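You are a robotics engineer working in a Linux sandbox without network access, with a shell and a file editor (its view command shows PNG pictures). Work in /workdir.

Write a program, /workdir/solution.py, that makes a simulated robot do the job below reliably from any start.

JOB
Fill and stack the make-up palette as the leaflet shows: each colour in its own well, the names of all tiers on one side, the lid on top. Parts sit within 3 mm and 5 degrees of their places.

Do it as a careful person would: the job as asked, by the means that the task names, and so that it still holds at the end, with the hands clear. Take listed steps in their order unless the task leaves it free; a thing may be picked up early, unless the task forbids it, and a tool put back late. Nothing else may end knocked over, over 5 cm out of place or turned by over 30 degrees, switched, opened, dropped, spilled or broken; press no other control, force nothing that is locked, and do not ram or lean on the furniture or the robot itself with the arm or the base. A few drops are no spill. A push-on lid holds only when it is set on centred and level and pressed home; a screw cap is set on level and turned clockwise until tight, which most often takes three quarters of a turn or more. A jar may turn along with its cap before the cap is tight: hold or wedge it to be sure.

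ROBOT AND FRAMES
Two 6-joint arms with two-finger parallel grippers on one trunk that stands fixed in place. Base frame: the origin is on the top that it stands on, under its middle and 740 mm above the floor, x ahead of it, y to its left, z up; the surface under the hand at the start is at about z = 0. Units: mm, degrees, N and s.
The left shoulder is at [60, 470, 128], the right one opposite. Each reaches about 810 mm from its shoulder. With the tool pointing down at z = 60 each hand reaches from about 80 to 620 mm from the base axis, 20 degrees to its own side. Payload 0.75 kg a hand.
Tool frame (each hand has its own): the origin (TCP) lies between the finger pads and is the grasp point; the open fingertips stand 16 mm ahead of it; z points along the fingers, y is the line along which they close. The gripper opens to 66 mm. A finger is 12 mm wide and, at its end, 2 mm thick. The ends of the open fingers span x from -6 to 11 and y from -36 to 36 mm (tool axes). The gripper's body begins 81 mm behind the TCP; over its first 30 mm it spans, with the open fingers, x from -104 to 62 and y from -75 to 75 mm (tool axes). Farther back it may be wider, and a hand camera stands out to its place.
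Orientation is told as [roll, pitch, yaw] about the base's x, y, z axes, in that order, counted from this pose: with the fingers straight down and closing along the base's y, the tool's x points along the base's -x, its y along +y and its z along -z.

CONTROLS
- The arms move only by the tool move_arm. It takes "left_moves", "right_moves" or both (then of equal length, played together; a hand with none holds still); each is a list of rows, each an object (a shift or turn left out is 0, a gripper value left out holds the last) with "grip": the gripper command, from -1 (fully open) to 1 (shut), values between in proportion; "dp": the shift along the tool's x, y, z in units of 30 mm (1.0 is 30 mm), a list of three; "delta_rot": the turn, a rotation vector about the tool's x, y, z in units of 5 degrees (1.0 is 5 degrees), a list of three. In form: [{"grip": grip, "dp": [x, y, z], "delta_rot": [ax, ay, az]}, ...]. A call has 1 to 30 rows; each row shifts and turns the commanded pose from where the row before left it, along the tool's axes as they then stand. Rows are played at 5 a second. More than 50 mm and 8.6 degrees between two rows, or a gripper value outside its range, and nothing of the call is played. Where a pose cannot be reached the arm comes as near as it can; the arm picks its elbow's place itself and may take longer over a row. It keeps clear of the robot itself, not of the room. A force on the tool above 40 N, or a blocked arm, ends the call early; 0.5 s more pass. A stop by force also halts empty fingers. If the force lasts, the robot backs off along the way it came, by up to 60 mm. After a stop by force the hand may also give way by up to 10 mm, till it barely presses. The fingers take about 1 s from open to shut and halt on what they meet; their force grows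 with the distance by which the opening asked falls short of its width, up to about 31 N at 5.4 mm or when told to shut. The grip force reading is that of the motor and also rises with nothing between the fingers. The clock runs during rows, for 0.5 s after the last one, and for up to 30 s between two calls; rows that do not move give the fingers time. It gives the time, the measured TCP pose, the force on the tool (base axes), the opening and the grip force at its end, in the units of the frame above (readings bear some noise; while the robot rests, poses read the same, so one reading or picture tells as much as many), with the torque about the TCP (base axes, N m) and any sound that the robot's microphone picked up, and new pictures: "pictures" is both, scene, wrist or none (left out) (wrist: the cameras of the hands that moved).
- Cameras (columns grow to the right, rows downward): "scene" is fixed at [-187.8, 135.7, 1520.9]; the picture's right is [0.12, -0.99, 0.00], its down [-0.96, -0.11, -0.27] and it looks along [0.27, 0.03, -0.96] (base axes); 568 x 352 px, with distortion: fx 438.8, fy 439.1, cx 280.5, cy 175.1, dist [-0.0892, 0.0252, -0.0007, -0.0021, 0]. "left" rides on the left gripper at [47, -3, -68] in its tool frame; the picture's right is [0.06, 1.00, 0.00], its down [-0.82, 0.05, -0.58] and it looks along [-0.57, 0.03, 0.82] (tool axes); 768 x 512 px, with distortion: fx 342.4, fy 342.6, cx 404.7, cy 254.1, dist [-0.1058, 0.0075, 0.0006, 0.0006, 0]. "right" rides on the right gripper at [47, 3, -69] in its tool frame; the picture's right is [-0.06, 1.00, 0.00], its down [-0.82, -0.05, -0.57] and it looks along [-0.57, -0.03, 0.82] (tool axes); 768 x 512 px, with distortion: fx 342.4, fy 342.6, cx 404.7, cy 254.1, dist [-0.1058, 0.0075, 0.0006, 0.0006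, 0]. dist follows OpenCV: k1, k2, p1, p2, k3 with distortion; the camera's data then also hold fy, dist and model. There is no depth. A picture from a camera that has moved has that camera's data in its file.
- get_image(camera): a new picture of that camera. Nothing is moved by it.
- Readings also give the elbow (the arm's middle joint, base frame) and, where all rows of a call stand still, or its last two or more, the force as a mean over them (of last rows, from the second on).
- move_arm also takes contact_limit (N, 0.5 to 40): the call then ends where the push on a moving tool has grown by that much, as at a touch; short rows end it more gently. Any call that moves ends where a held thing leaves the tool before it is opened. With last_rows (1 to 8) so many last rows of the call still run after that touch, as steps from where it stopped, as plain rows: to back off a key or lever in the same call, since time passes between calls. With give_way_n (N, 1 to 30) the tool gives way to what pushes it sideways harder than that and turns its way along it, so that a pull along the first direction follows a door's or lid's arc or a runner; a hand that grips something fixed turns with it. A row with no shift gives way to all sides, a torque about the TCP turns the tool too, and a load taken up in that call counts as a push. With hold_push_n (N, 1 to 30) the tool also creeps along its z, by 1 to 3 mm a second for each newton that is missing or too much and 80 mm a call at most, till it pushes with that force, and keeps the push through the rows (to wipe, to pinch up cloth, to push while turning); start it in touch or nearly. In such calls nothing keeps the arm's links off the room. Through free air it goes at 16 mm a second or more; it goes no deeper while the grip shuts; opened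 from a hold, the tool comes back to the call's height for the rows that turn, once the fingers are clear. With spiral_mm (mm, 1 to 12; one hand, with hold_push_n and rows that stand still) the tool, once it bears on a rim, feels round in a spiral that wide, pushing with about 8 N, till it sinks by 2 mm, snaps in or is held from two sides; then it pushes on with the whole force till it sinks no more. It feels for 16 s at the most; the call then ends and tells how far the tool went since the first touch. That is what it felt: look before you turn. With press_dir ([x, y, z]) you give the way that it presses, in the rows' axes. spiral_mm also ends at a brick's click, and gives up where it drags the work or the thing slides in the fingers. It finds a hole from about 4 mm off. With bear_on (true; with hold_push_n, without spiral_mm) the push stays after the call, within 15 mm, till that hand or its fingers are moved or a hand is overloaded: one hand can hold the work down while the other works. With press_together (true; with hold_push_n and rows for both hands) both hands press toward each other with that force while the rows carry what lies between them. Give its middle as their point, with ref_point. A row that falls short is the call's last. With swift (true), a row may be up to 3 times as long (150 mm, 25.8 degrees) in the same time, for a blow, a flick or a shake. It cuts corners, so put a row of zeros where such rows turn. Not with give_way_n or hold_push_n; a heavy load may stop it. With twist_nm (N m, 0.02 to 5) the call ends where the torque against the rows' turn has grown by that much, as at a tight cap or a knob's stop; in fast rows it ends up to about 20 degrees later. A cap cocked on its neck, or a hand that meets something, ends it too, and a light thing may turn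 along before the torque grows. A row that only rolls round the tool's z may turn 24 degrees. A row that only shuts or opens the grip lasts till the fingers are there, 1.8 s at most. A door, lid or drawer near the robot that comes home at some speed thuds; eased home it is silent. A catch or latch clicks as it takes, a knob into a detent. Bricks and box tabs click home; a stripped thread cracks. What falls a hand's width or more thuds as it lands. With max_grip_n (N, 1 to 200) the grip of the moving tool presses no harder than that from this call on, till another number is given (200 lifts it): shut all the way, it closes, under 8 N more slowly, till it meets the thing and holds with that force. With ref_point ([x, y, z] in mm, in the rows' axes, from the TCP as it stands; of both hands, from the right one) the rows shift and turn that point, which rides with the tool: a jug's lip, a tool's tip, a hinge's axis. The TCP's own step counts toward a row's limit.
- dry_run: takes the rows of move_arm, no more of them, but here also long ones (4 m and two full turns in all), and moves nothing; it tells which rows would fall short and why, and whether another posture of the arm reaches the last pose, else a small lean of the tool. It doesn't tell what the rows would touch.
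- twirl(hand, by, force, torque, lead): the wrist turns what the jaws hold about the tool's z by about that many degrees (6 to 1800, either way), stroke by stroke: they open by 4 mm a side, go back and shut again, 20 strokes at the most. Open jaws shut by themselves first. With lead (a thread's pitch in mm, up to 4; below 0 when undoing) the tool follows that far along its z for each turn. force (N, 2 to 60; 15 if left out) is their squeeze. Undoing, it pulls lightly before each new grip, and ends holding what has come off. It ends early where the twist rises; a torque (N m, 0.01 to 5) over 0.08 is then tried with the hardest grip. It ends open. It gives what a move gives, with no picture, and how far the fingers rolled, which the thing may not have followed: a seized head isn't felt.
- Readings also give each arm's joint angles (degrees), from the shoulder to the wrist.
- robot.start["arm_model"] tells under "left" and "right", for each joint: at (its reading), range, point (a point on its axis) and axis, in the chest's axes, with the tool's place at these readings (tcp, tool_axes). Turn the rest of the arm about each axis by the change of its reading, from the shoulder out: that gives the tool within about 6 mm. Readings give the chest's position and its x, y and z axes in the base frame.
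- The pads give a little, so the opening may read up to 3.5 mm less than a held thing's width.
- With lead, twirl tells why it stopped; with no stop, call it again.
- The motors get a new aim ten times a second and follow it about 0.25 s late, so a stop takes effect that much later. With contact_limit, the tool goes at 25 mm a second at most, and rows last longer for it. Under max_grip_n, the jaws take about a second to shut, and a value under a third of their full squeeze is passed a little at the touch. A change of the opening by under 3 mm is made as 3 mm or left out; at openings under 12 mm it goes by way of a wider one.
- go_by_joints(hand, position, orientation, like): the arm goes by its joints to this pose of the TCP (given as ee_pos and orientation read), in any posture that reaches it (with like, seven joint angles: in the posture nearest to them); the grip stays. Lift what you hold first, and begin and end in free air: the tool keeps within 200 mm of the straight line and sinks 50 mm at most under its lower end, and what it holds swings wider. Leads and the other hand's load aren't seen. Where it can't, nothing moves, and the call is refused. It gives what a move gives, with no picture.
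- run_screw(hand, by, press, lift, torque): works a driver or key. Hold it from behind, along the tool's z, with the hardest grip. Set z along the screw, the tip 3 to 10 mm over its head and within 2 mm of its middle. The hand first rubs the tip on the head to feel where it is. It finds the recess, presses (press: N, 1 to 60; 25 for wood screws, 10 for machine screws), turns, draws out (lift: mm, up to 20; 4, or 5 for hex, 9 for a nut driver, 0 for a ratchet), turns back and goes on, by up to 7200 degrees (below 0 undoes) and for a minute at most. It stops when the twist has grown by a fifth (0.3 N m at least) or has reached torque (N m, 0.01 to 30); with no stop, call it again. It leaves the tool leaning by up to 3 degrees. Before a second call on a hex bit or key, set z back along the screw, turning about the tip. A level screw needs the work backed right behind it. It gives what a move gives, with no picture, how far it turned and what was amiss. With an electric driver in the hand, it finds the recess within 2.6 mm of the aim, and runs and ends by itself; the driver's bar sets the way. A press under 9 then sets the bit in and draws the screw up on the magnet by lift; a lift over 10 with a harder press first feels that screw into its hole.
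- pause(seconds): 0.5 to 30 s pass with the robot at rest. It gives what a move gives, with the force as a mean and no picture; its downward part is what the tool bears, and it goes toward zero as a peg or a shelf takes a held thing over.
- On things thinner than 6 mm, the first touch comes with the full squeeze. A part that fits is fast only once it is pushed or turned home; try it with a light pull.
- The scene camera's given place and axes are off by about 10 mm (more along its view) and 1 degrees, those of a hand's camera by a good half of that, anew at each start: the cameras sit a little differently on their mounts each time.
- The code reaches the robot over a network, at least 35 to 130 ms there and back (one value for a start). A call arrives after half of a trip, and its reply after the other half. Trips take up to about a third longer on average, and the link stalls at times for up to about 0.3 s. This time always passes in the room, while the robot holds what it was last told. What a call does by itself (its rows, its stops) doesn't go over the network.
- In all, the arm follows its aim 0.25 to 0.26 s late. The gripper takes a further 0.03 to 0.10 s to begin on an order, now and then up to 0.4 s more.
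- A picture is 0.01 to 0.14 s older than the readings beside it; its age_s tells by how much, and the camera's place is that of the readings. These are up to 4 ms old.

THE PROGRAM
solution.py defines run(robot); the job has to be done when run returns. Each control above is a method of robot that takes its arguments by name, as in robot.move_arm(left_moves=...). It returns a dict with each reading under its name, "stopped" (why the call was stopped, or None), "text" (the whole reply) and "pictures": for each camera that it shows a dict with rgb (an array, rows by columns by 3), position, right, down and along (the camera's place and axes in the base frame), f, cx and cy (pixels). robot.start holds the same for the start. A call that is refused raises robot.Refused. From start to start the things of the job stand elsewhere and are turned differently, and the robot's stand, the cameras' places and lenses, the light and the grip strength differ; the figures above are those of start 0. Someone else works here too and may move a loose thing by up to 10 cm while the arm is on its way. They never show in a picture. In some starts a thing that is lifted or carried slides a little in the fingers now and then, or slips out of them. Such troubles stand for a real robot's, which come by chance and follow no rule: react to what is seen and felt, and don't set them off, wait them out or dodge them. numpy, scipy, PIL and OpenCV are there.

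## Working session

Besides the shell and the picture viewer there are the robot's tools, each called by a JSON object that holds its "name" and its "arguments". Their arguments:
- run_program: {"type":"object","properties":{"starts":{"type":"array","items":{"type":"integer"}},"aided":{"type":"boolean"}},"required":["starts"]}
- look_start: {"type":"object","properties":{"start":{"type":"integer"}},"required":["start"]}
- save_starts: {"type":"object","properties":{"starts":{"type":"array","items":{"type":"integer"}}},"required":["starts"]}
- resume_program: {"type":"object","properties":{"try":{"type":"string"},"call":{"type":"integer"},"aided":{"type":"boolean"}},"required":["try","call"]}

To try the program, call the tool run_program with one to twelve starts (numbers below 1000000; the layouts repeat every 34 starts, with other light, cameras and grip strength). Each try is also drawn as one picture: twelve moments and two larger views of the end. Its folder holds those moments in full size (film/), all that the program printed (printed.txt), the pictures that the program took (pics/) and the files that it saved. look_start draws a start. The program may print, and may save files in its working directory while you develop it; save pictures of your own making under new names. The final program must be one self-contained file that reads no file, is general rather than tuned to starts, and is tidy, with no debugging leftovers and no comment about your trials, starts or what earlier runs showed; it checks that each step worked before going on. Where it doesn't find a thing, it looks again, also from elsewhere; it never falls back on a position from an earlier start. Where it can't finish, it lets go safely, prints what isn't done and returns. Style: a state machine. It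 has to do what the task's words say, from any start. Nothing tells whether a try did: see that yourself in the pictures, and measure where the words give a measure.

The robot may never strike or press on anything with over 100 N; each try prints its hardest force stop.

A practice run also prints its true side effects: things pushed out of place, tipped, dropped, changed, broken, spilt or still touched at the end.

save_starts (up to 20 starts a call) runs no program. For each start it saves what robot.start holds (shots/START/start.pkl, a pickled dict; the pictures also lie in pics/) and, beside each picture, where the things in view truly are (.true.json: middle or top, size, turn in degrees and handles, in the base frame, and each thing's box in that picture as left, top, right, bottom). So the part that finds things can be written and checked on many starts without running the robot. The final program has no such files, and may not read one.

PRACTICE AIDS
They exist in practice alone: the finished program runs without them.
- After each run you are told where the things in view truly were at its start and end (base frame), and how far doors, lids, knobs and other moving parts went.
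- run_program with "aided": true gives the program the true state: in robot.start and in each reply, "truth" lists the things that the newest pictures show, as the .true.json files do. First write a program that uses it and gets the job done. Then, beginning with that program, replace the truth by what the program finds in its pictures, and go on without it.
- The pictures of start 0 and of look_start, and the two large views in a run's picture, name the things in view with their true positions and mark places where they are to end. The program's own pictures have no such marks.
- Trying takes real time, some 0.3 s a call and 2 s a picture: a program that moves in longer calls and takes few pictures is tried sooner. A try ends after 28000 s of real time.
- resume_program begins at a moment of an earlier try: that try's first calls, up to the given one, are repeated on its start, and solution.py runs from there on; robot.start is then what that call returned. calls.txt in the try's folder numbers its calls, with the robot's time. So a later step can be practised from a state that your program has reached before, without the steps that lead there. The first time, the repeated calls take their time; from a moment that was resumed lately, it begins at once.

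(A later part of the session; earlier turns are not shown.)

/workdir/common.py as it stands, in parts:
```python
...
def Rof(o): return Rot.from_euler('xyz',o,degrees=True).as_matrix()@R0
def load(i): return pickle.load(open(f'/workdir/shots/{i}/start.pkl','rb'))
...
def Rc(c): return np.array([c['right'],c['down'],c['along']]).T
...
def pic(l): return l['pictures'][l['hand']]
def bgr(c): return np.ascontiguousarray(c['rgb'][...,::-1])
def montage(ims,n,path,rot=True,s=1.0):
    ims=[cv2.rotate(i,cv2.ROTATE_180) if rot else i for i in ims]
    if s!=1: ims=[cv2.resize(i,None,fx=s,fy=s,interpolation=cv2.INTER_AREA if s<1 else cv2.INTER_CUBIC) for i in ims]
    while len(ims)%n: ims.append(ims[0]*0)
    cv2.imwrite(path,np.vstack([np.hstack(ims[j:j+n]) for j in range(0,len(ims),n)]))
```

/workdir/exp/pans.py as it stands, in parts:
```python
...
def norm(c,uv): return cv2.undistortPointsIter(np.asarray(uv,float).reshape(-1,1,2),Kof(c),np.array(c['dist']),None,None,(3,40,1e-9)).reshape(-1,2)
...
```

View /workdir/v/a.png

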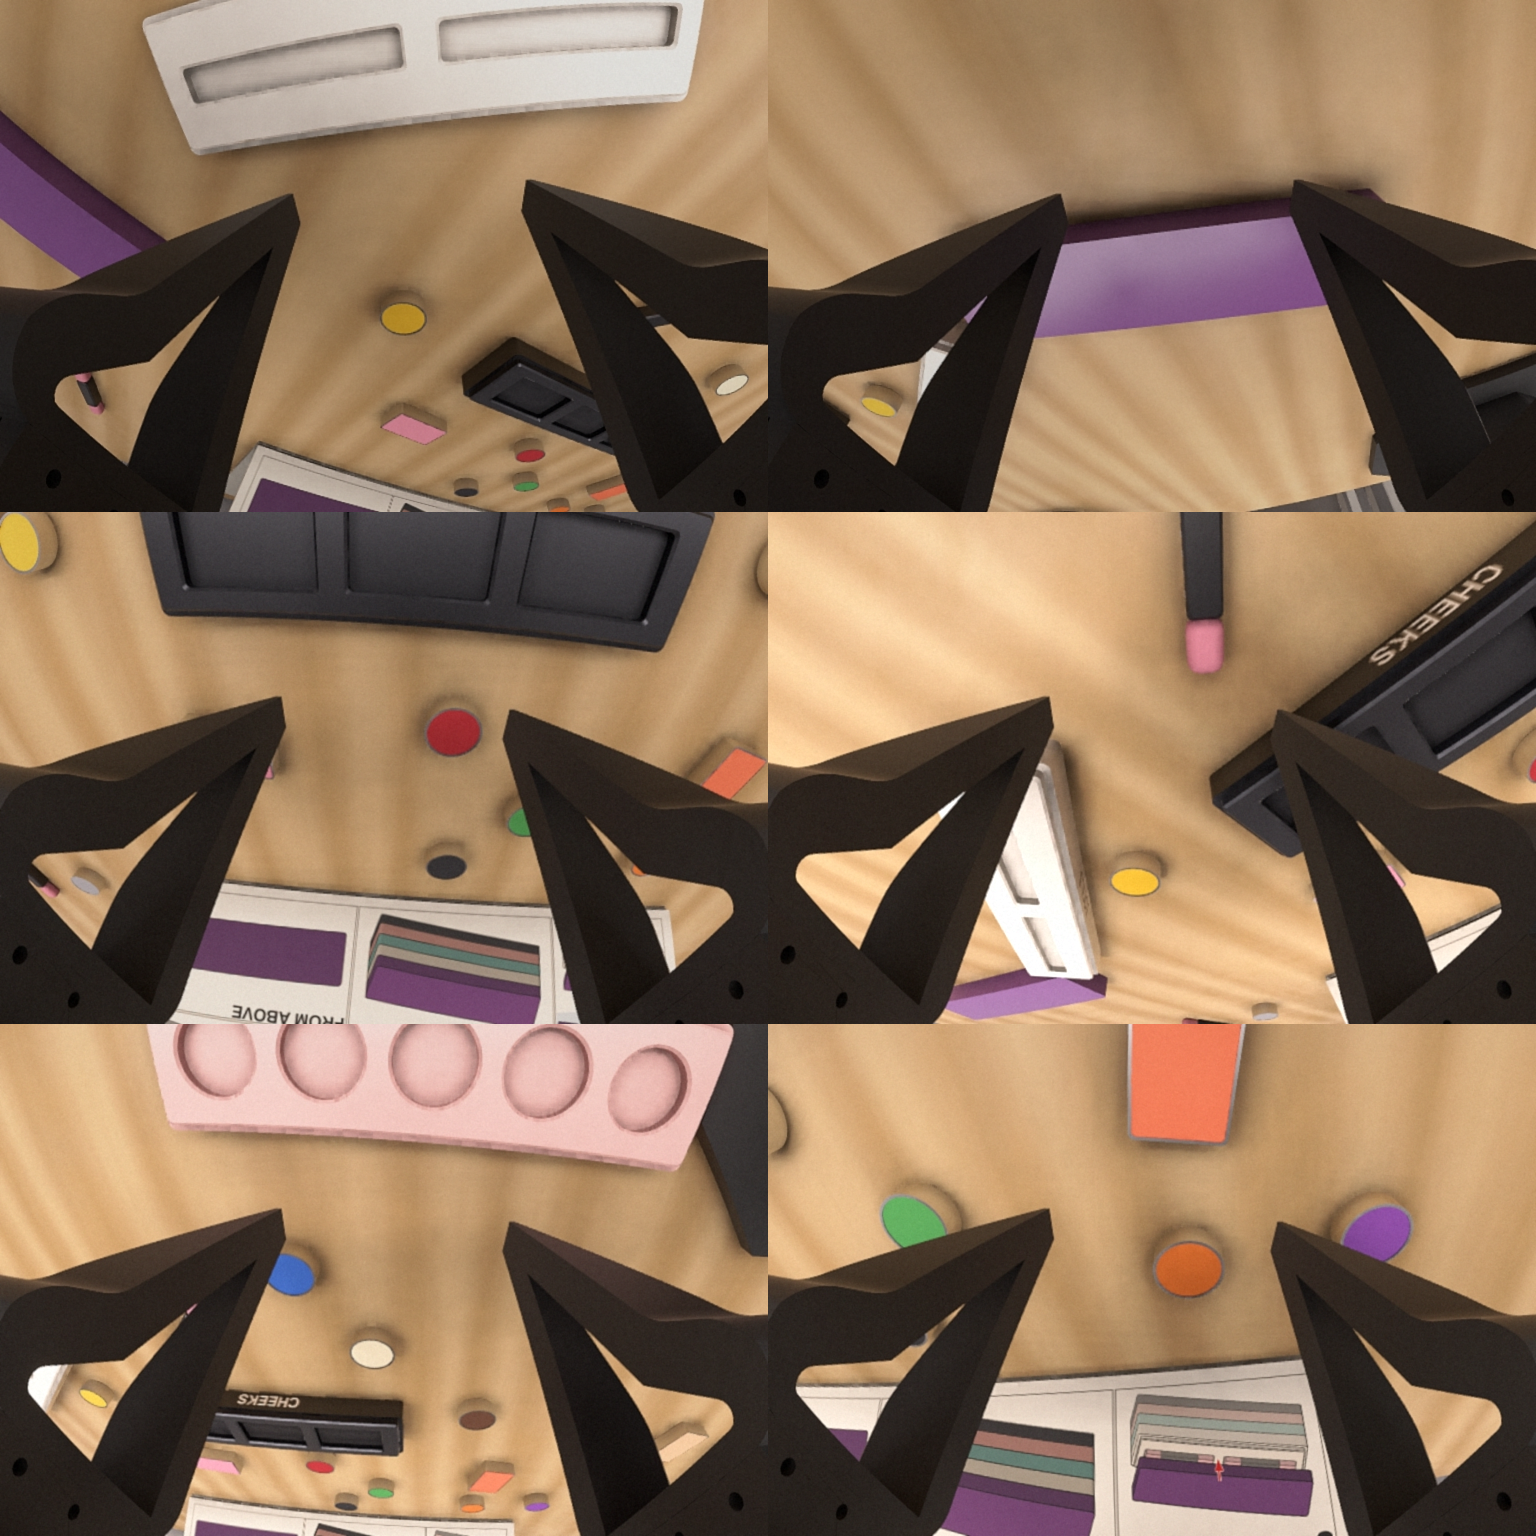

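View /workdir/v/leaf.png

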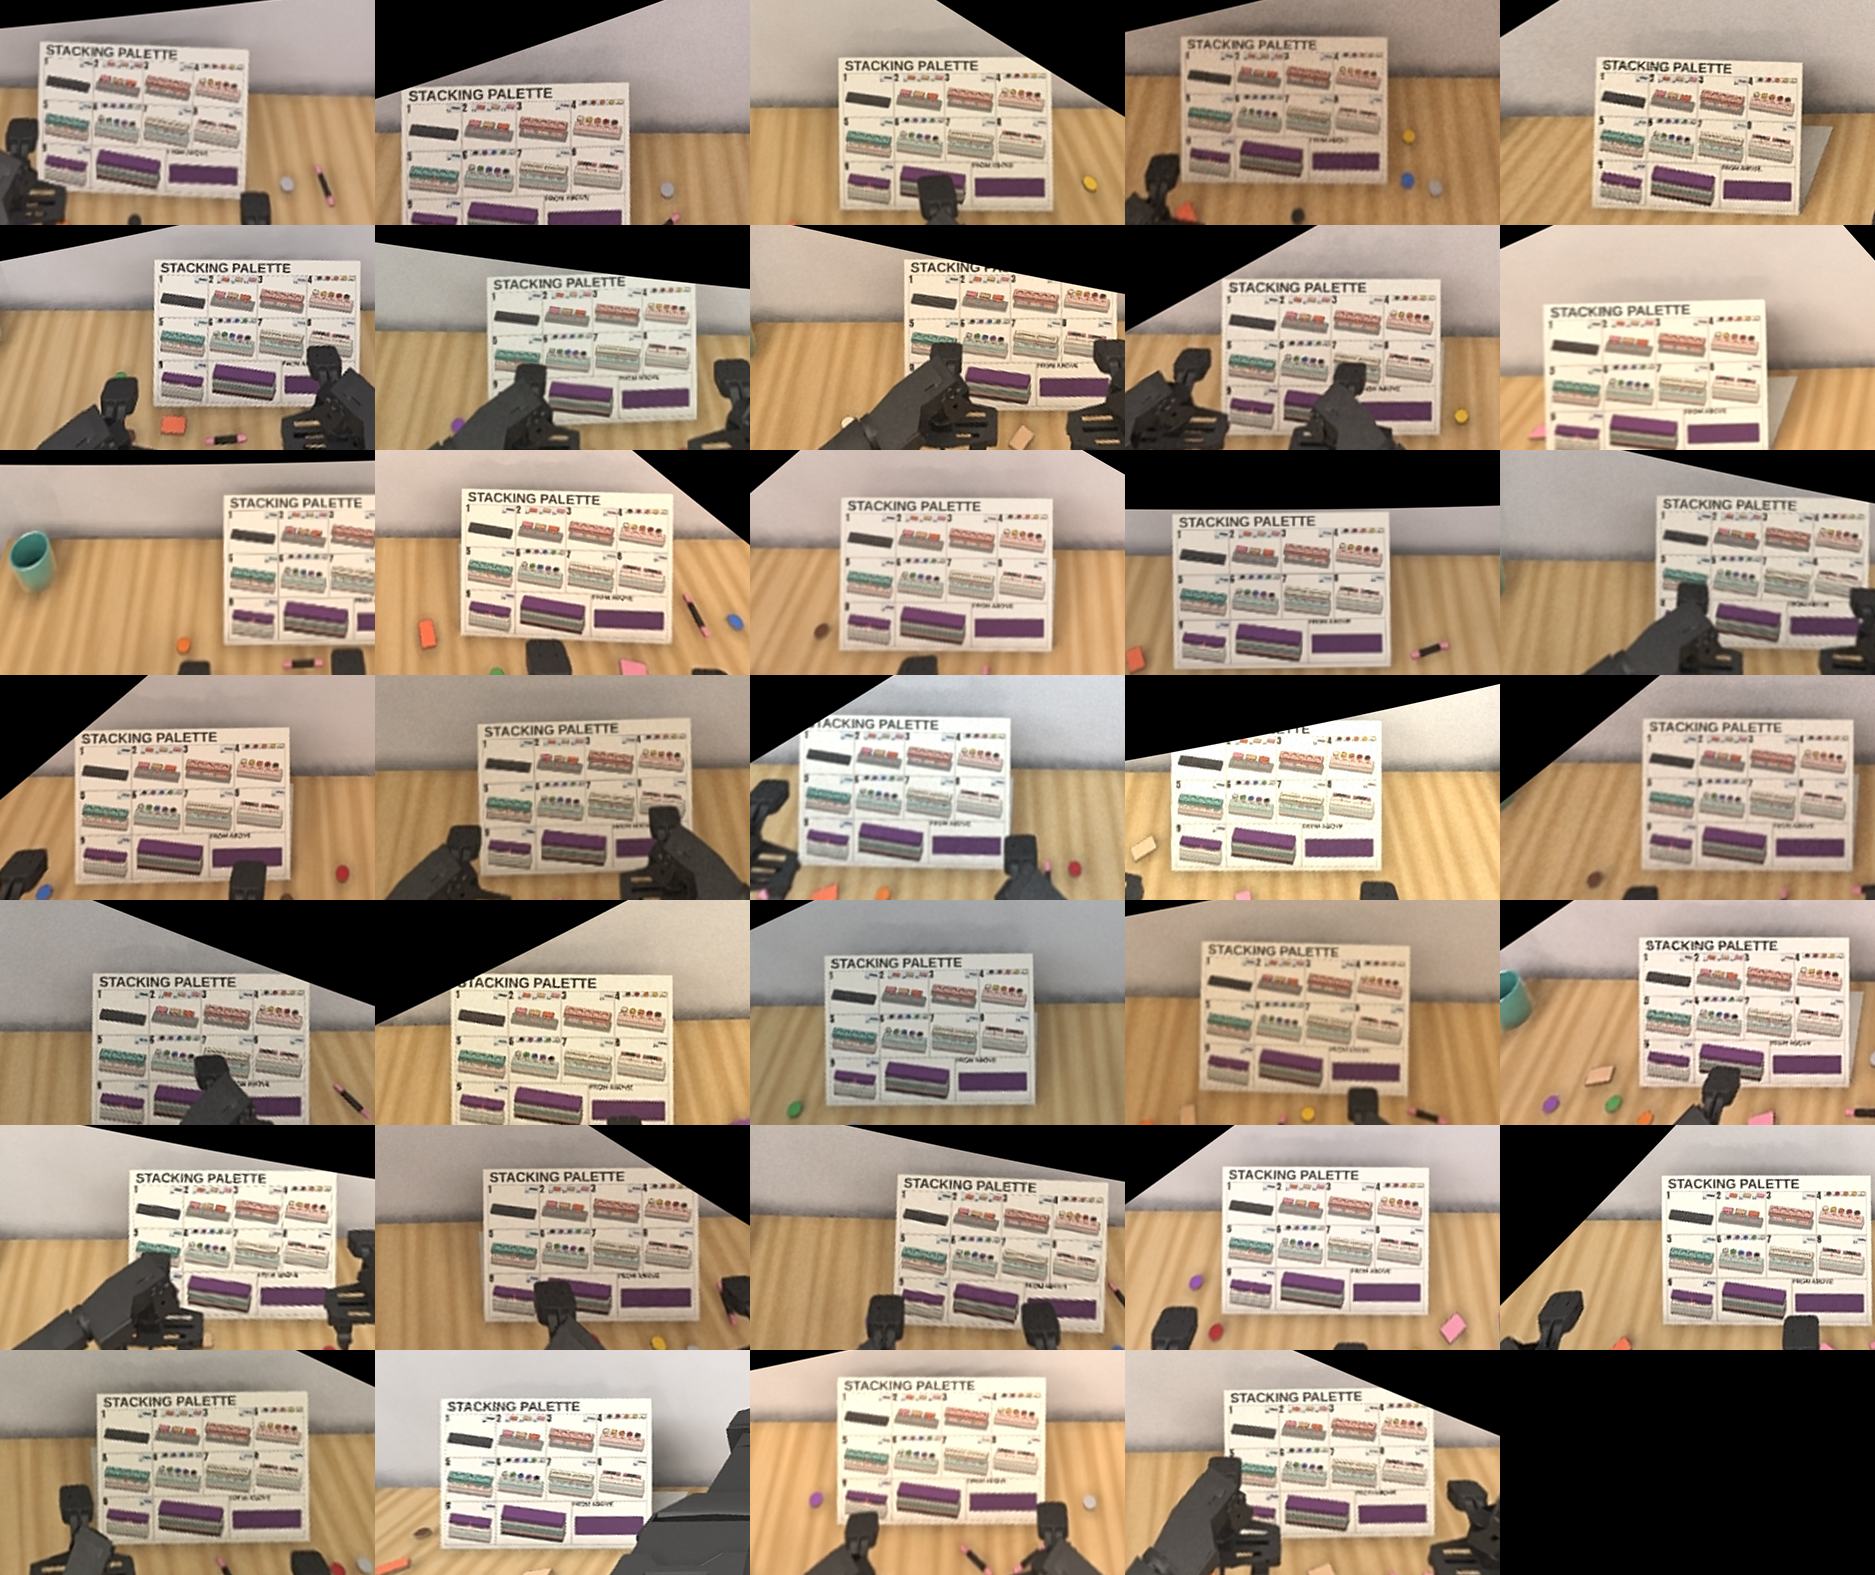

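```bash
cd /workdir; cat shots/0/pics/000_scene.true.json | head -c 2500; echo; cat solution.py | head -60; python -c "
from common import *
s=load(0); print(s.keys()); print(s['text'][:1500])"
```

```text
{"time_s": 0.0, "things": [{"name": "palette base", "centre": [325.0, 150.0, 11.0], "size": [200.0, 54.0, 21.0], "yaw": -90.0, "tilt": 0, "foot_top_z": [0.0, 21.0], "box": [266, 139, 322, 161]}, {"name": "pink blush pan", "centre": [421.0, 58.0, 5.0], "size": [48.0, 30.0, 11.0], "yaw": -94.0, "tilt": 0, "foot_top_z": [0.0, 11.0], "box": [315, 125, 326, 135]}, {"name": "beige blush pan", "centre": [358.0, 487.0, 5.0], "size": [48.0, 30.0, 11.0], "yaw": -21.0, "tilt": 0, "foot_top_z": [0.0, 11.0], "box": [199, 125, 211, 137]}, {"name": "orange blush pan", "centre": [421.0, 332.0, 5.0], "size": [48.0, 30.0, 11.0], "yaw": -13.0, "tilt": 0, "foot_top_z": [0.0, 11.0], "box": [243, 113, 255, 127]}, {"name": "pink palette tier", "centre": [87.0, 263.0, 11.0], "size": [200.0, 54.0, 21.0], "yaw": 86.0, "tilt": 0, "foot_top_z": [0.0, 21.0], "box": [224, 197, 282, 224]}, {"name": "cream eyeshadow pan", "centre": [238.0, 232.0, 6.0], "size": [27.0, 27.0, 11.0], "yaw": -121.0, "tilt": 0, "foot_top_z": [0.0, 11.0], "box": [264, 167, 272, 174]}, {"name": "yellow eyeshadow pan", "centre": [318.0, -20.0, 6.0], "size": [27.0, 27.0, 11.0], "yaw": 106.0, "tilt": 0, "foot_top_z": [0.0, 11.0], "box": [336, 155, 344, 163]}, {"name": "orange eyeshadow pan", "centre": [492.0, 323.0, 6.0], "size": [27.0, 27.0, 11.0], "yaw": 14.0, "tilt": 0, "foot_top_z": [0.0, 11.0], "box": [251, 100, 257, 107]}, {"name": "red eyeshadow pan", "centre": [401.0, 172.0, 6.0], "size": [27.0, 27.0, 11.0], "yaw": 44.0, "tilt": 0, "foot_top_z": [0.0, 11.0], "box": [287, 127, 294, 135]}, {"name": "brown eyeshadow pan",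 "centre": [308.0, 304.0, 6.0], "size": [27.0, 27.0, 11.0], "yaw": -12.0, "tilt": 0, "foot_top_z": [0.0, 11.0], "box": [248, 146, 256, 154]}, {"name": "teal palette tier", "centre": [459.0, 585.0, 11.0], "size": [200.0, 54.0, 21.0], "yaw": -172.0, "tilt": 0, "foot_top_z": [0.0, 21.0], "box": [175, 77, 194, 127]}, {"name": "silver eyeshadow pan", "centre": [580.0, -124.0, 6.0], "size": [27.0, 27.0, 11.0], "yaw": 35.0, "tilt": 0, "foot_top_z": [0.0, 11.0], "box": [370, 94, 377, 102]}, {"name": "green eyeshadow pan", "centre": [456.0, 225.0, 6.0], "size": [27.0, 27.0, 11.0], "yaw": -2.0, "tilt": 0, "foot_top_z": [0.0, 11.0], "box": [274, 111, 282, 119]}, {"name": "blue eyeshadow pan", "centre": [180.0, 194.0, 6.0], "size": [27.0, 27.0, 11.0], "yaw": -141.0, "tilt": 0, "foot_top_z": [0.0, 11.0], "box": [273, 184, 280, 191]}, {"name": "purple eyeshadow pan", "centre": [487.0, 394.0, 6.0], "size": [
import numpy as np, cv2, pickle, time, os
from scipy.spatial.transform import Rotation as Rot
np.set_printoptions(precision=2,suppress=True,linewidth=200)
R0=np.diag([-1.,1,-1])
def Rof(o): return Rot.from_euler('xyz',o,degrees=True).as_matrix()@R0
def eul(R): return Rot.from_matrix(R@R0.T).as_euler('xyz',degrees=True)
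class Arm:
    def __init__(s,robot,h,log):
        s.robot,s.h,s.log=robot,h,log; s.read(robot.start); s.cp,s.cR=s.p.copy(),s.R.copy()
    def read(s,r):
        s.r=r; s.p=np.array(r[s.h+'_ee_pos']); s.R=Rof(r[s.h+'_orientation'])
    def rows(s,p,R,step=40,rs=8):
        rv=Rot.from_matrix(s.cR.T@R).as_rotvec(degrees=True)
        n=int(max(1,np.ceil(np.linalg.norm(p-s.cp)/step),np.ceil(np.linalg.norm(rv)/rs)))
        d=(p-s.cp)/n; out=[]
        for i in range(n):
            out.append({'dp':list(s.cR.T@d/30),'delta_rot':list(rv/n/5)})
            s.cR=s.cR@Rot.from_rotvec(rv/n,degrees=True).as_matrix()
        s.cp=np.array(p,float)
        return out
    def call(s,rows,tag='',**k):
        while len(rows)>30:
            s.robot.move_arm(**{s.h+'_moves':rows[:30]}); rows=rows[30:]
        r=s.robot.move_arm(**{s.h+'_moves':rows},**k); s.read(r)
        s.log.append(dict(r,hand=s.h,cp=s.cp.copy(),cR=s.cR.copy(),tag=tag))
        print(len(s.log)-1,tag,s.h,'t',r['time_s'],'cmd',s.cp,eul(s.cR),'err',s.p-s.cp,Rot.from_matrix(s.R@s.cR.T).as_rotvec(degrees=True),'F',r[s.h+'_contact_force'],'w',r[s.h+'_width'],r[s.h+'_grasp_force'],r['stopped'])
        return r
    def go(s,p,o,step=40,wait=0,tag='',**k):
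        R=Rof(o) if np.ndim(o)==1 else o
        return s.call(s.rows(np.array(p,float),R,step)+[{}]*wait,tag,**k)
    def grip(s,g,**k): return s.call([{'grip':g}],'grip',**k)
import numpy as np
from scipy.spatial.transform import Rotation as Rot
def rx(a): c,s=np.cos(np.radians(a)),np.sin(np.radians(a)); return np.array([[1,0,0],[0,c,-s],[0,s,c]])
def ry(a): c,s=np.cos(np.radians(a)),np.sin(np.radians(a)); return np.array([[c,0,s],[0,1,0],[-s,0,c]])
def rz(a): c,s=np.cos(np.radians(a)),np.sin(np.radians(a)); return np.array([[c,-s,0],[s,c,0],[0,0,1]])
SIDE={'left':1,'right':-1}
UP=np.array([60.,0,300]); FORE=300.; HAND=199.7
# q = heading, shoulder, elbow, roll, pitch, spin  (readings without the fixed third one)
def fk(h,q):
    s=SIDE[h]; sh=np.array([60,470*s,128.1])
    R=rz(-s*q[0])@ry(q[1]); e=sh+R@UP
    R=R@ry(q[2]); w=e+R[:,2]*FORE
    R=R@rz(-s*q[3])@ry(q[4])@rz(-s*q[5])
    return w+R[:,2]*HAND,R
def ik(h,p,R):
    s=SIDE[h]; sh=np.array([60,470*s,128.1])
    w=p-R[:,2]*HAND-sh; head=np.degrees(np.arctan2(w[1],w[0])); r=np.hypot(w[0],w[1]); d=np.linalg.norm(w); U=np.linalg.norm(UP)
    bend=np.degrees(np.arccos(np.clip((d*d-U*U-FORE**2)/(2*U*FORE),-1,1)))
    lift=np.degrees(np.arccos(np.clip((d*d+U*U-FORE**2)/(2*U*d),-1,1)))
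    off=np.degrees(np.arctan2(UP[0],UP[2]))
    q1=np.degrees(np.arctan2(r,w[2]))-lift-off; q2=bend+off
    M=(rz(head)@ry(q1+q2)).T@R
    a=np.degrees(np.arctan2(M[1,2],M[0,2])); b=np.degrees(np.arccos(np.clip(M[2,2],-1,1))); c=np.degrees(np.arctan2(M[2,1],-M[2,0]))
    return np.array([-s*head,q1,q2,-s*a,b,-s*c])
def run(robot):
    import sys; sys.stdout=open('out.txt','w')
    log=[dict(robot.start,tag='start')]
    A={h:Arm(robot,h,log) for h in ('left','right')}
    A['right'].go([330,-450,200],[0,0,0]); A['left'].go([330,450,200],[0,0,0])
dict_keys(['stopped', 'text', 'time_s', 'left_ee_pos', 'left_orientation', 'left_contact_force', 'left_wrist_torque', 'left_width', 'left_grasp_force', 'left_joint angles', 'left_elbow', 'right_ee_pos', 'right_orientation', 'right_contact_force', 'right_wrist_torque', 'right_width', 'right_grasp_force', 'right_joint angles', 'right_elbow', 'chest position', 'chest axes', 'pictures', 'arm_model'])
time_s: 0.0
left_ee_pos: [346.6, 350.7, 308.9]
left_orientation: [0.2, 0.4, 0.0]
left_contact_force: [-0.2, -0.2, 0.0]
left_wrist_torque: [-0.01, -0.02, -0.02]
left_width: 66.0
left_grasp_force: 0.1
left_joint angles: [22.6, -7.2, 0.0, 82.6, 0.0, 105.1, 22.5]
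left_elbow: [80.1, 461.9, 433.0]
right_ee_pos: [289.7, -13.4, 213.3]
right_orientation: [-0.8, 0.4, 0.0]
right_contact_force: [0.1, 1.0, -0.5]
right_wrist_torque: [0.01, 0.01, -0.01]
right_width: 66.0
right_grasp_force: 0.1
right_joint angles: [63.3, 36.1, 0.0, 39.0, 0.0, 105.9, 63.2]
right_elbow: [160.9, -269.0, 335.0]
chest position: [0.1, -0.0, 128.1]
chest axes: [[1.0, -0.0004, 0.0], [0.0004, 1.0, 0.0], [0.0, 0.0, 1.0]]
```

```bash
cd /workdir; python -c "
from common import *
L=pickle.load(open('runs/005_start0/log.pkl','rb'))
ims=[]
for i in list(range(15,21))+list(range(54,60)):
    l=L[i]; print(i,l['tag'],l['hand'],l[l['hand']+'_ee_pos'],l[l['hand']+'_orientation'],l[l['hand']+'_width'],bool(l.get('pictures')))
g=lambda im:(255*(im/255.)**0.55).astype(np.uint8)
montage([g(bgr(pic(L[i]))) for i in (54,55,56,57,58,59)],2,'v/a.png',rot=False)
for i in range(0,34,3):
    s=load(i); print(i,s['chest position'],s['chest axes'][0],s['chest axes'][2],[np.round([s['pictures'][h][k] for k in ('f','fy','cx','cy')]+list(s['pictures'][h]['dist'][:2]),2).tolist() for h in ('left','right')], s['pictures']['left']['rgb'].shape)
print(s['arm_model']['left'])
"
```

```text
15  right [299.1, -351.1, 194.0] [0.3, 1.2, 0.2] 66.0 False
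16 fing right [299.7, -351.9, 195.8] [0.5, 1.1, 0.2] 49.9 True
17 fing right [300.0, -352.0, 196.7] [0.5, 1.0, 0.2] 33.0 True
18 fing right [299.5, -352.2, 197.2] [0.5, 1.1, 0.2] 16.9 True
19 fing right [299.7, -352.2, 197.5] [0.5, 1.0, 0.2] 0.0 True
20 fing right [300.1, -351.9, 198.0] [0.5, 0.8, 0.2] 66.0 True
54 pan left [279.1, 312.6, 33.3] [0.3, 1.0, -12.8] 66.0 True
55 fing left [279.0, 313.0, 33.7] [0.4, 0.9, -12.7] 49.9 True
56 fing left [278.8, 312.7, 33.7] [0.6, 0.8, -13.1] 33.0 True
57 fing left [278.6, 312.6, 33.6] [0.7, 0.7, -12.9] 16.9 True
58 fing left [278.1, 312.0, 33.2] [0.4, 0.8, -13.0] 0.0 True
59 fing left [278.4, 312.5, 33.3] [0.6, 0.7, -12.9] 66.0 True
0 [0.1, -0.0, 128.1] [1.0, -0.0004, 0.0] [0.0, 0.0, 1.0] [[342.4, 342.6, 404.7, 254.1, -0.11, 0.01], [342.4, 342.6, 404.7, 254.1, -0.11, 0.01]] (512, 768, 3)
3 [0.1, 0.0, 127.9] [1.0, 0.0, 0.0] [0.0, 0.0, 1.0] [[342.4, 342.6, 404.7, 254.1, -0.11, 0.01], [342.4, 342.6, 404.7, 254.1, -0.11, 0.01]] (512, 768, 3)
6 [-0.0, -0.1, 128.1] [1.0, -0.0004, 0.0] [0.0, 0.0, 1.0] [[342.4, 342.6, 404.7, 254.1, -0.11, 0.01], [342.4, 342.6, 404.7, 254.1, -0.11, 0.01]] (512, 768, 3)
9 [0.0, -0.2, 128.1] [1.0, 0.0, 0.0] [0.0, 0.0, 1.0] [[342.4, 342.6, 404.7, 254.1, -0.11, 0.01], [342.4, 342.6, 404.7, 254.1, -0.11, 0.01]] (512, 768, 3)
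12 [-0.2, 0.2, 127.9] [1.0, -0.0004, 0.0] [0.0, 0.0, 1.0] [[342.4, 342.6, 404.7, 254.1, -0.11, 0.01], [342.4, 342.6, 404.7, 254.1, -0.11, 0.01]] (512, 768, 3)
15 [0.1, -0.1, 127.9] [1.0, -0.0004, 0.0] [0.0, 0.0, 1.0] [[342.4, 342.6, 404.7, 254.1, -0.11, 0.01], [342.4, 342.6, 404.7, 254.1, -0.11, 0.01]] (512, 768, 3)
18 [0.1, 0.0, 127.9] [1.0, -0.0004, 0.0] [0.0, 0.0, 1.0] [[342.4, 342.6, 404.7, 254.1, -0.11, 0.01], [342.4, 342.6, 404.7, 254.1, -0.11, 0.01]] (512, 768, 3)
21 [-0.0, -0.1, 127.9] [1.0, -0.0004, 0.0] [0.0, 0.0, 1.0] [[342.4, 342.6, 404.7, 254.1, -0.11, 0.01], [342.4, 342.6, 404.7, 254.1, -0.11, 0.01]] (512, 768, 3)
24 [-0.1, 0.0, 127.9] [1.0, -0.0004, 0.0] [0.0, 0.0, 1.0] [[342.4, 342.6, 404.7, 254.1, -0.11, 0.01], [342.4, 342.6, 404.7, 254.1, -0.11, 0.01]] (512, 768, 3)
27 [-0.0, -0.0, 128.1] [1.0, -0.0004, 0.0] [0.0, 0.0, 1.0] [[342.4, 342.6, 404.7, 254.1, -0.11, 0.01], [342.4, 342.6, 404.7, 254.1, -0.11, 0.01]] (512, 768, 3)
30 [0.0, 0.1, 128.0] [1.0, -0.0004, 0.0] [0.0, 0.0, 1.0] [[342.4, 342.6, 404.7, 254.1, -0.11, 0.01], [342.4, 342.6, 404.7, 254.1, -0.11, 0.01]] (512, 768, 3)
33 [-0.0, 0.0, 128.1] [1.0, -0.0004, 0.0] [0.0, 0.0, 1.0] [[342.4, 342.6, 404.7, 254.1, -0.11, 0.01], [342.4, 342.6, 404.7, 254.1, -0.11, 0.01]] (512, 768, 3)
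{'at': [38.51, -0.02, 0.0, 79.52, -0.04, 101.19, 38.38], 'range': [[-175.0, 175.0], [-104.0, 70.0], [0.0, 0.0], [2.0, 178.0], [-175.0, 175.0], [-105.0, 126.0], [-175.0, 175.0]], 'point': [[60.0, 470.0, -48.0], [60.0, 470.0, 0.0], [60.0, 470.0, 0.0], [106.5, 433.0, 300.1], [260.4, 310.5, 336.5], [337.3, 249.3, 354.8], [336.4, 250.2, 250.0]], 'axis': [[0.0, 0.0, -1.0], [0.6227, 0.7825, 0.0], [0.0, 0.0, 0.0], [0.6227, 0.7825, 0.0], [-0.7694, 0.6122, -0.1823], [0.6226, 0.7826, 0.0008], [0.0089, -0.0081, 0.9999]], 'slides': [False, False, False, False, False, False, False], 'tcp': [335.6, 250.9, 155.0], 'tool_axes': [[-1.0, 0.0013, 0.0081], [0.0014, 1.0, 0.0081], [-0.0081, 0.0081, -0.9999]]}
```

View /workdir/v/a.png

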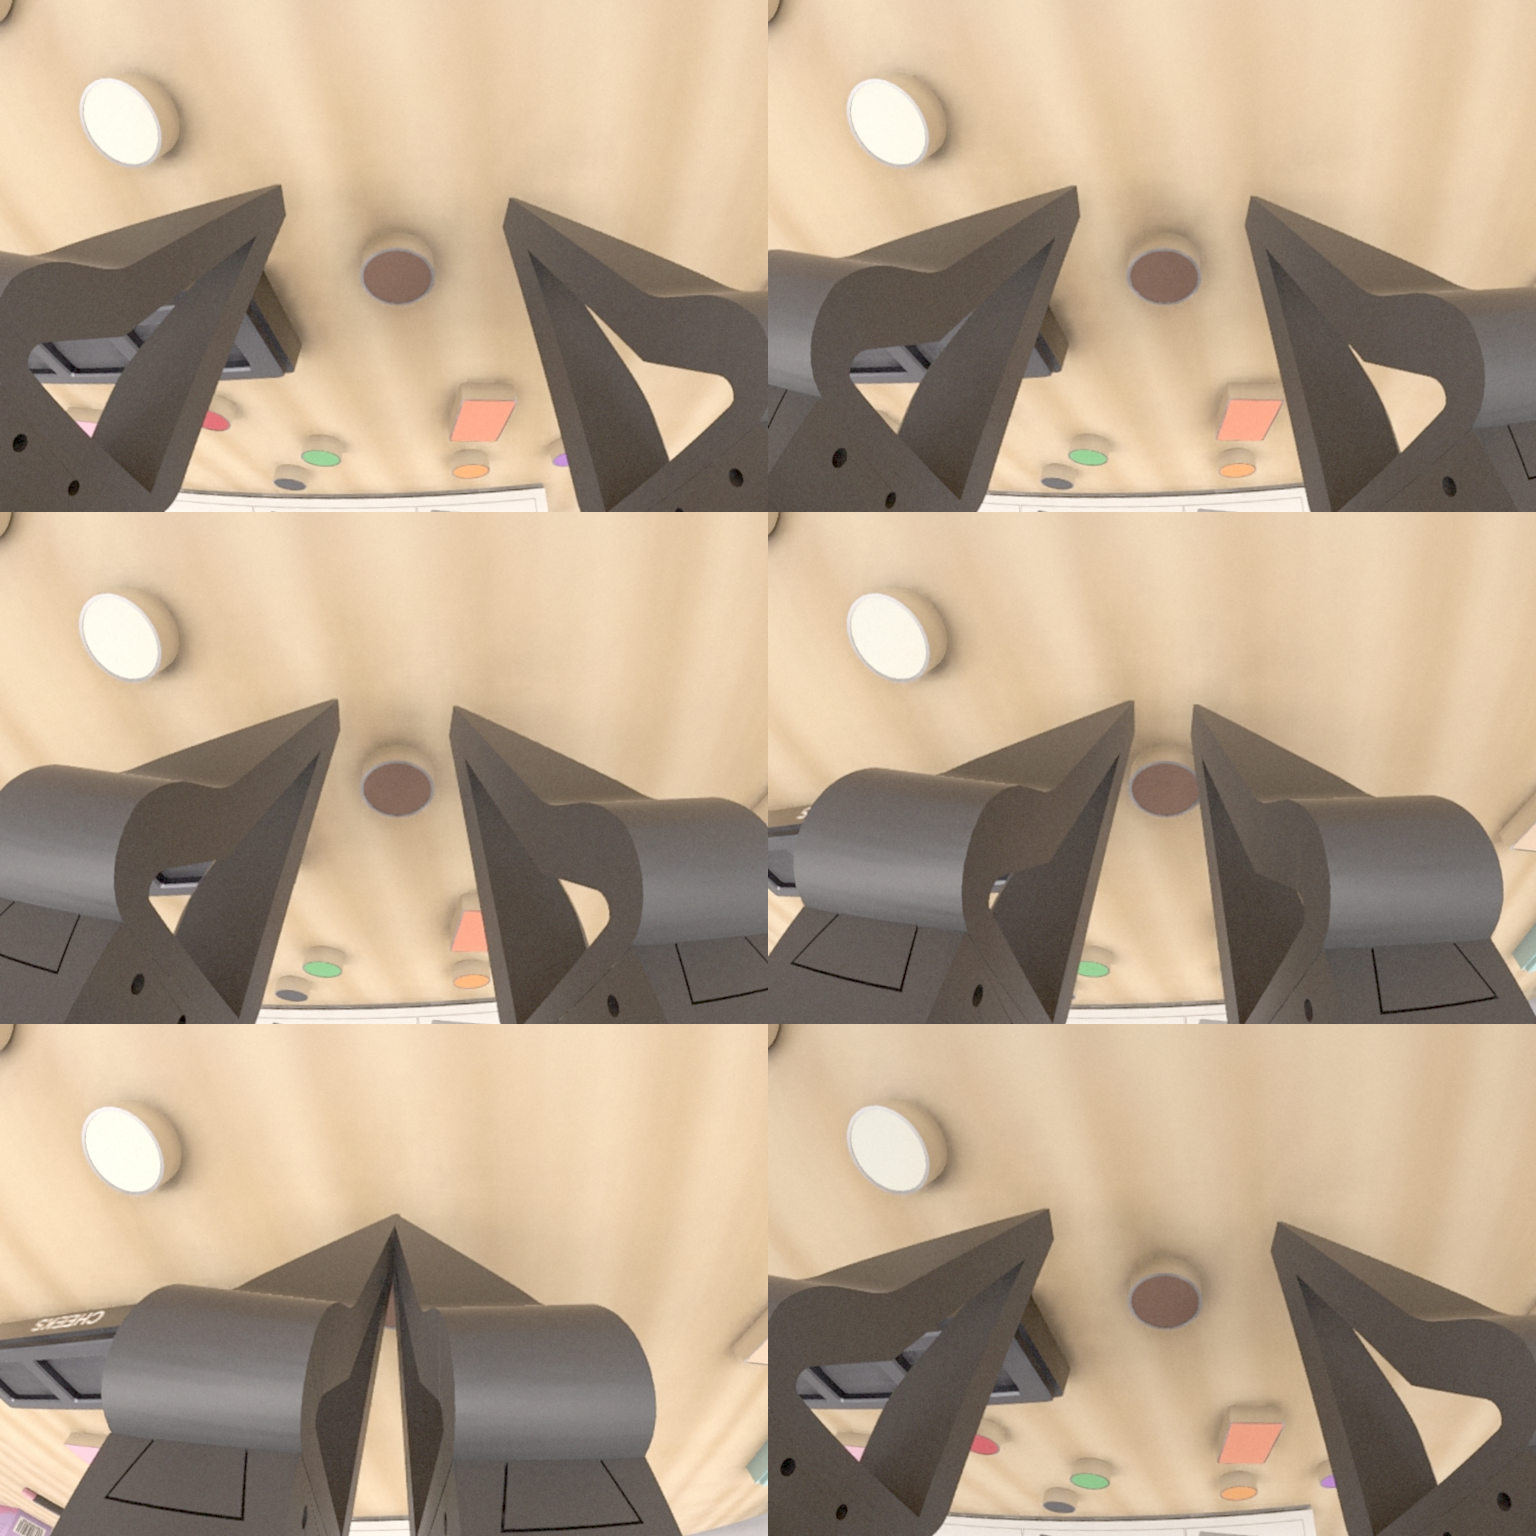

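```bash
cd /workdir; df -h . | tail -1; du -sh runs; ls runs/005_start0 | head; ls runs/005_start0/pics | head -4; cat > exp/fing.py <<'E'
import sys; sys.path.insert(0,'/workdir')
from common import *
from exp.pans import norm
def corners(c):
    """tip corners and edge lines of both fingers, in undistorted normalised coords"""
    im=cv2.GaussianBlur(c['rgb'].astype(np.float32).max(2),(0,0),0.6)
    dark=(im<0.55*np.median(im[:150])).astype(np.uint8); dark[:150]=0
    dark=cv2.morphologyEx(dark,cv2.MORPH_OPEN,np.ones((3,3)))
    n,lab=cv2.connectedComponents(dark); out=[]
    for s,seed in ((-1,(490,30)),(1,(490,750))):
        m=lab==lab[seed]; ys,xs=np.nonzero(m[:260]); 
        if lab[seed]==0 or not len(ys): return None
        k=np.argmin(ys+0.5*s*xs); c1=np.array([xs[k],ys[k]],float)
        k=np.argmin(-0.05*ys+s*xs+0*ys); c2=np.array([xs[k],ys[k]],float)
        lines=[]
        for a,d,L in ((c1,np.array([s*1,.5]),(8,70)),(c1,np.array([-s*.2,1]),(5,22)),(c2,np.array([s*.3,1]),(10,120))):
            d=d/np.linalg.norm(d)
            for it,W in enumerate((25 if L[1]>30 else 5,3,2)):
                t=np.linspace(*L,24); nn=np.array([-d[1],d[0]]); ss=np.arange(-W-1,W+1.01,.25)
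                S=(a+t[:,None,None]*d+ss[None,:,None]*nn).astype(np.float32)
                mm=cv2.remap(im if it else cv2.GaussianBlur(m.astype(np.float32),(0,0),1),S[...,0],S[...,1],cv2.INTER_CUBIC)
                g=np.abs(mm[:,4:]-mm[:,:-4]); 
                if not it: g*=np.exp(-(ss[2:-2]/(t[:,None]*0.3+2))**2)
                j=g.argmax(1); w=np.maximum(g-0.6*g.max(1,keepdims=True),0)*(abs(np.arange(g.shape[1])-j[:,None])<8); o=(w*ss[2:-2]).sum(1)/(w.sum(1)+1e-9)
                E=a+t[:,None]*d+o[:,None]*nn; pf=np.polyfit(t,o,1); a=a+pf[1]*nn; d=d+pf[0]*nn; d/=np.linalg.norm(d)
            if np.std(o-np.polyval(pf,t))>0.4: return None
            lines.append(norm(c,E))
        out.append(lines)
    return out
def line(E):
    m=E.mean(0); n=np.linalg.svd(E-m)[2][1]; return np.r_[n,-n@m]
def isect(a,b): p=np.cross(line(a),line(b)); return p[:2]/p[2]
if __name__=='__main__':
    D=[]
    for i in range(34):
        s=load(i)
        for h in ('left','right'):
            c=s['pictures'][h]; o=corners(c)
            if o is None: continue
            R=Rof(s[h+'_orientation']); D.append(dict(i=i,h=h,w=s[h+'_width'],o=o,p=R.T@(c['position']-np.array(s[h+'_ee_pos'])),R=R.T@Rc(c)))
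    L=pickle.load(open('runs/005_start0/log.pkl','rb'))
    for k in list(range(16,21))+list(range(54,60)):
        l=L[k]; h=l['hand']; c=pic(l)
        if l[h+'_width']<20: continue
        o=corners(c)
        if o is None: print('fail',k); continue
        R=Rof(l[h+'_orientation']); D.append(dict(i=0,h=h,w=l[h+'_width'],o=o,p=R.T@(c['position']-np.array(l[h+'_ee_pos'])),R=R.T@Rc(c)))
    pickle.dump(D,open('v/fing.pkl','wb'))
    for h in ('left','right'):
        X=[]
        for d in D:
            if d['h']!=h: continue
            row=[]
            for lines in d['o']:
                for a,b in ((0,1),(1,2)):
                    r=d['R']@np.r_[isect(lines[a],lines[b]),1]; row+=list((d['p']+r*(16-d['p'][2])/r[2])[:2])
            if d['w']>65: X.append(row+list(d['p']))
            if d['i']==0: print(h,d['w'],np.round(row,1),d['p'].round(1))
        print(h,len(X),'mean',np.mean(X,0).round(2),'\n std',np.std(X,0).round(2))
E
python exp/fing.py
```

```text
/dev/vda        252G  2.4G   79G   3% /
469M	runs
calls.txt
film
film.png
log.pkl
obs.pkl
pics
printed.txt
solution.py
000_left.json
000_left.png
000_right.json
000_right.png
fail 20
fail 54
fail 55
fail 59
left 33.0 [  8.9 -17.9  -0.9 -17.8   8.8  12.3  -0.9  12.3] [ 45.7  -2.7 -66.4]
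left 19 mean [  9.61 -31.87  -0.15 -31.79   9.41  29.86  -0.33  29.85  47.26  -2.84 -66.83] 
 std [3.16 4.26 3.49 4.27 3.15 3.76 3.42 3.78 0.85 1.08 0.27]
right 49.9 [ 10.9 -22.1   0.9 -22.1  11.2  25.7   1.3  25.7] [ 47.8   3.2 -69.1]
right 33.0 [ 11.  -13.8   1.  -13.7  11.4  17.6   1.1  17.6] [ 47.8   3.3 -68.8]
right 4 mean [  6.89 -31.41  -3.26 -31.45   6.84  33.08  -3.34  32.91  46.33   2.98 -68.85] 
 std [3.33 4.2  2.97 4.21 3.3  1.04 2.9  1.08 0.23 0.39 0.09]
```

```bash
cd /workdir; python -c "
from common import *
ims=[]
for i in (0,1,2,5):
    s=load(i)
    for h in ('left','right'):
        im=bgr(s['pictures'][h])[140:300,200:600]; ims.append((255*(im/255.)**0.6).astype(np.uint8))
montage(ims,2,'v/a.png',rot=False,s=2)
"
```

```text
(no output)
```

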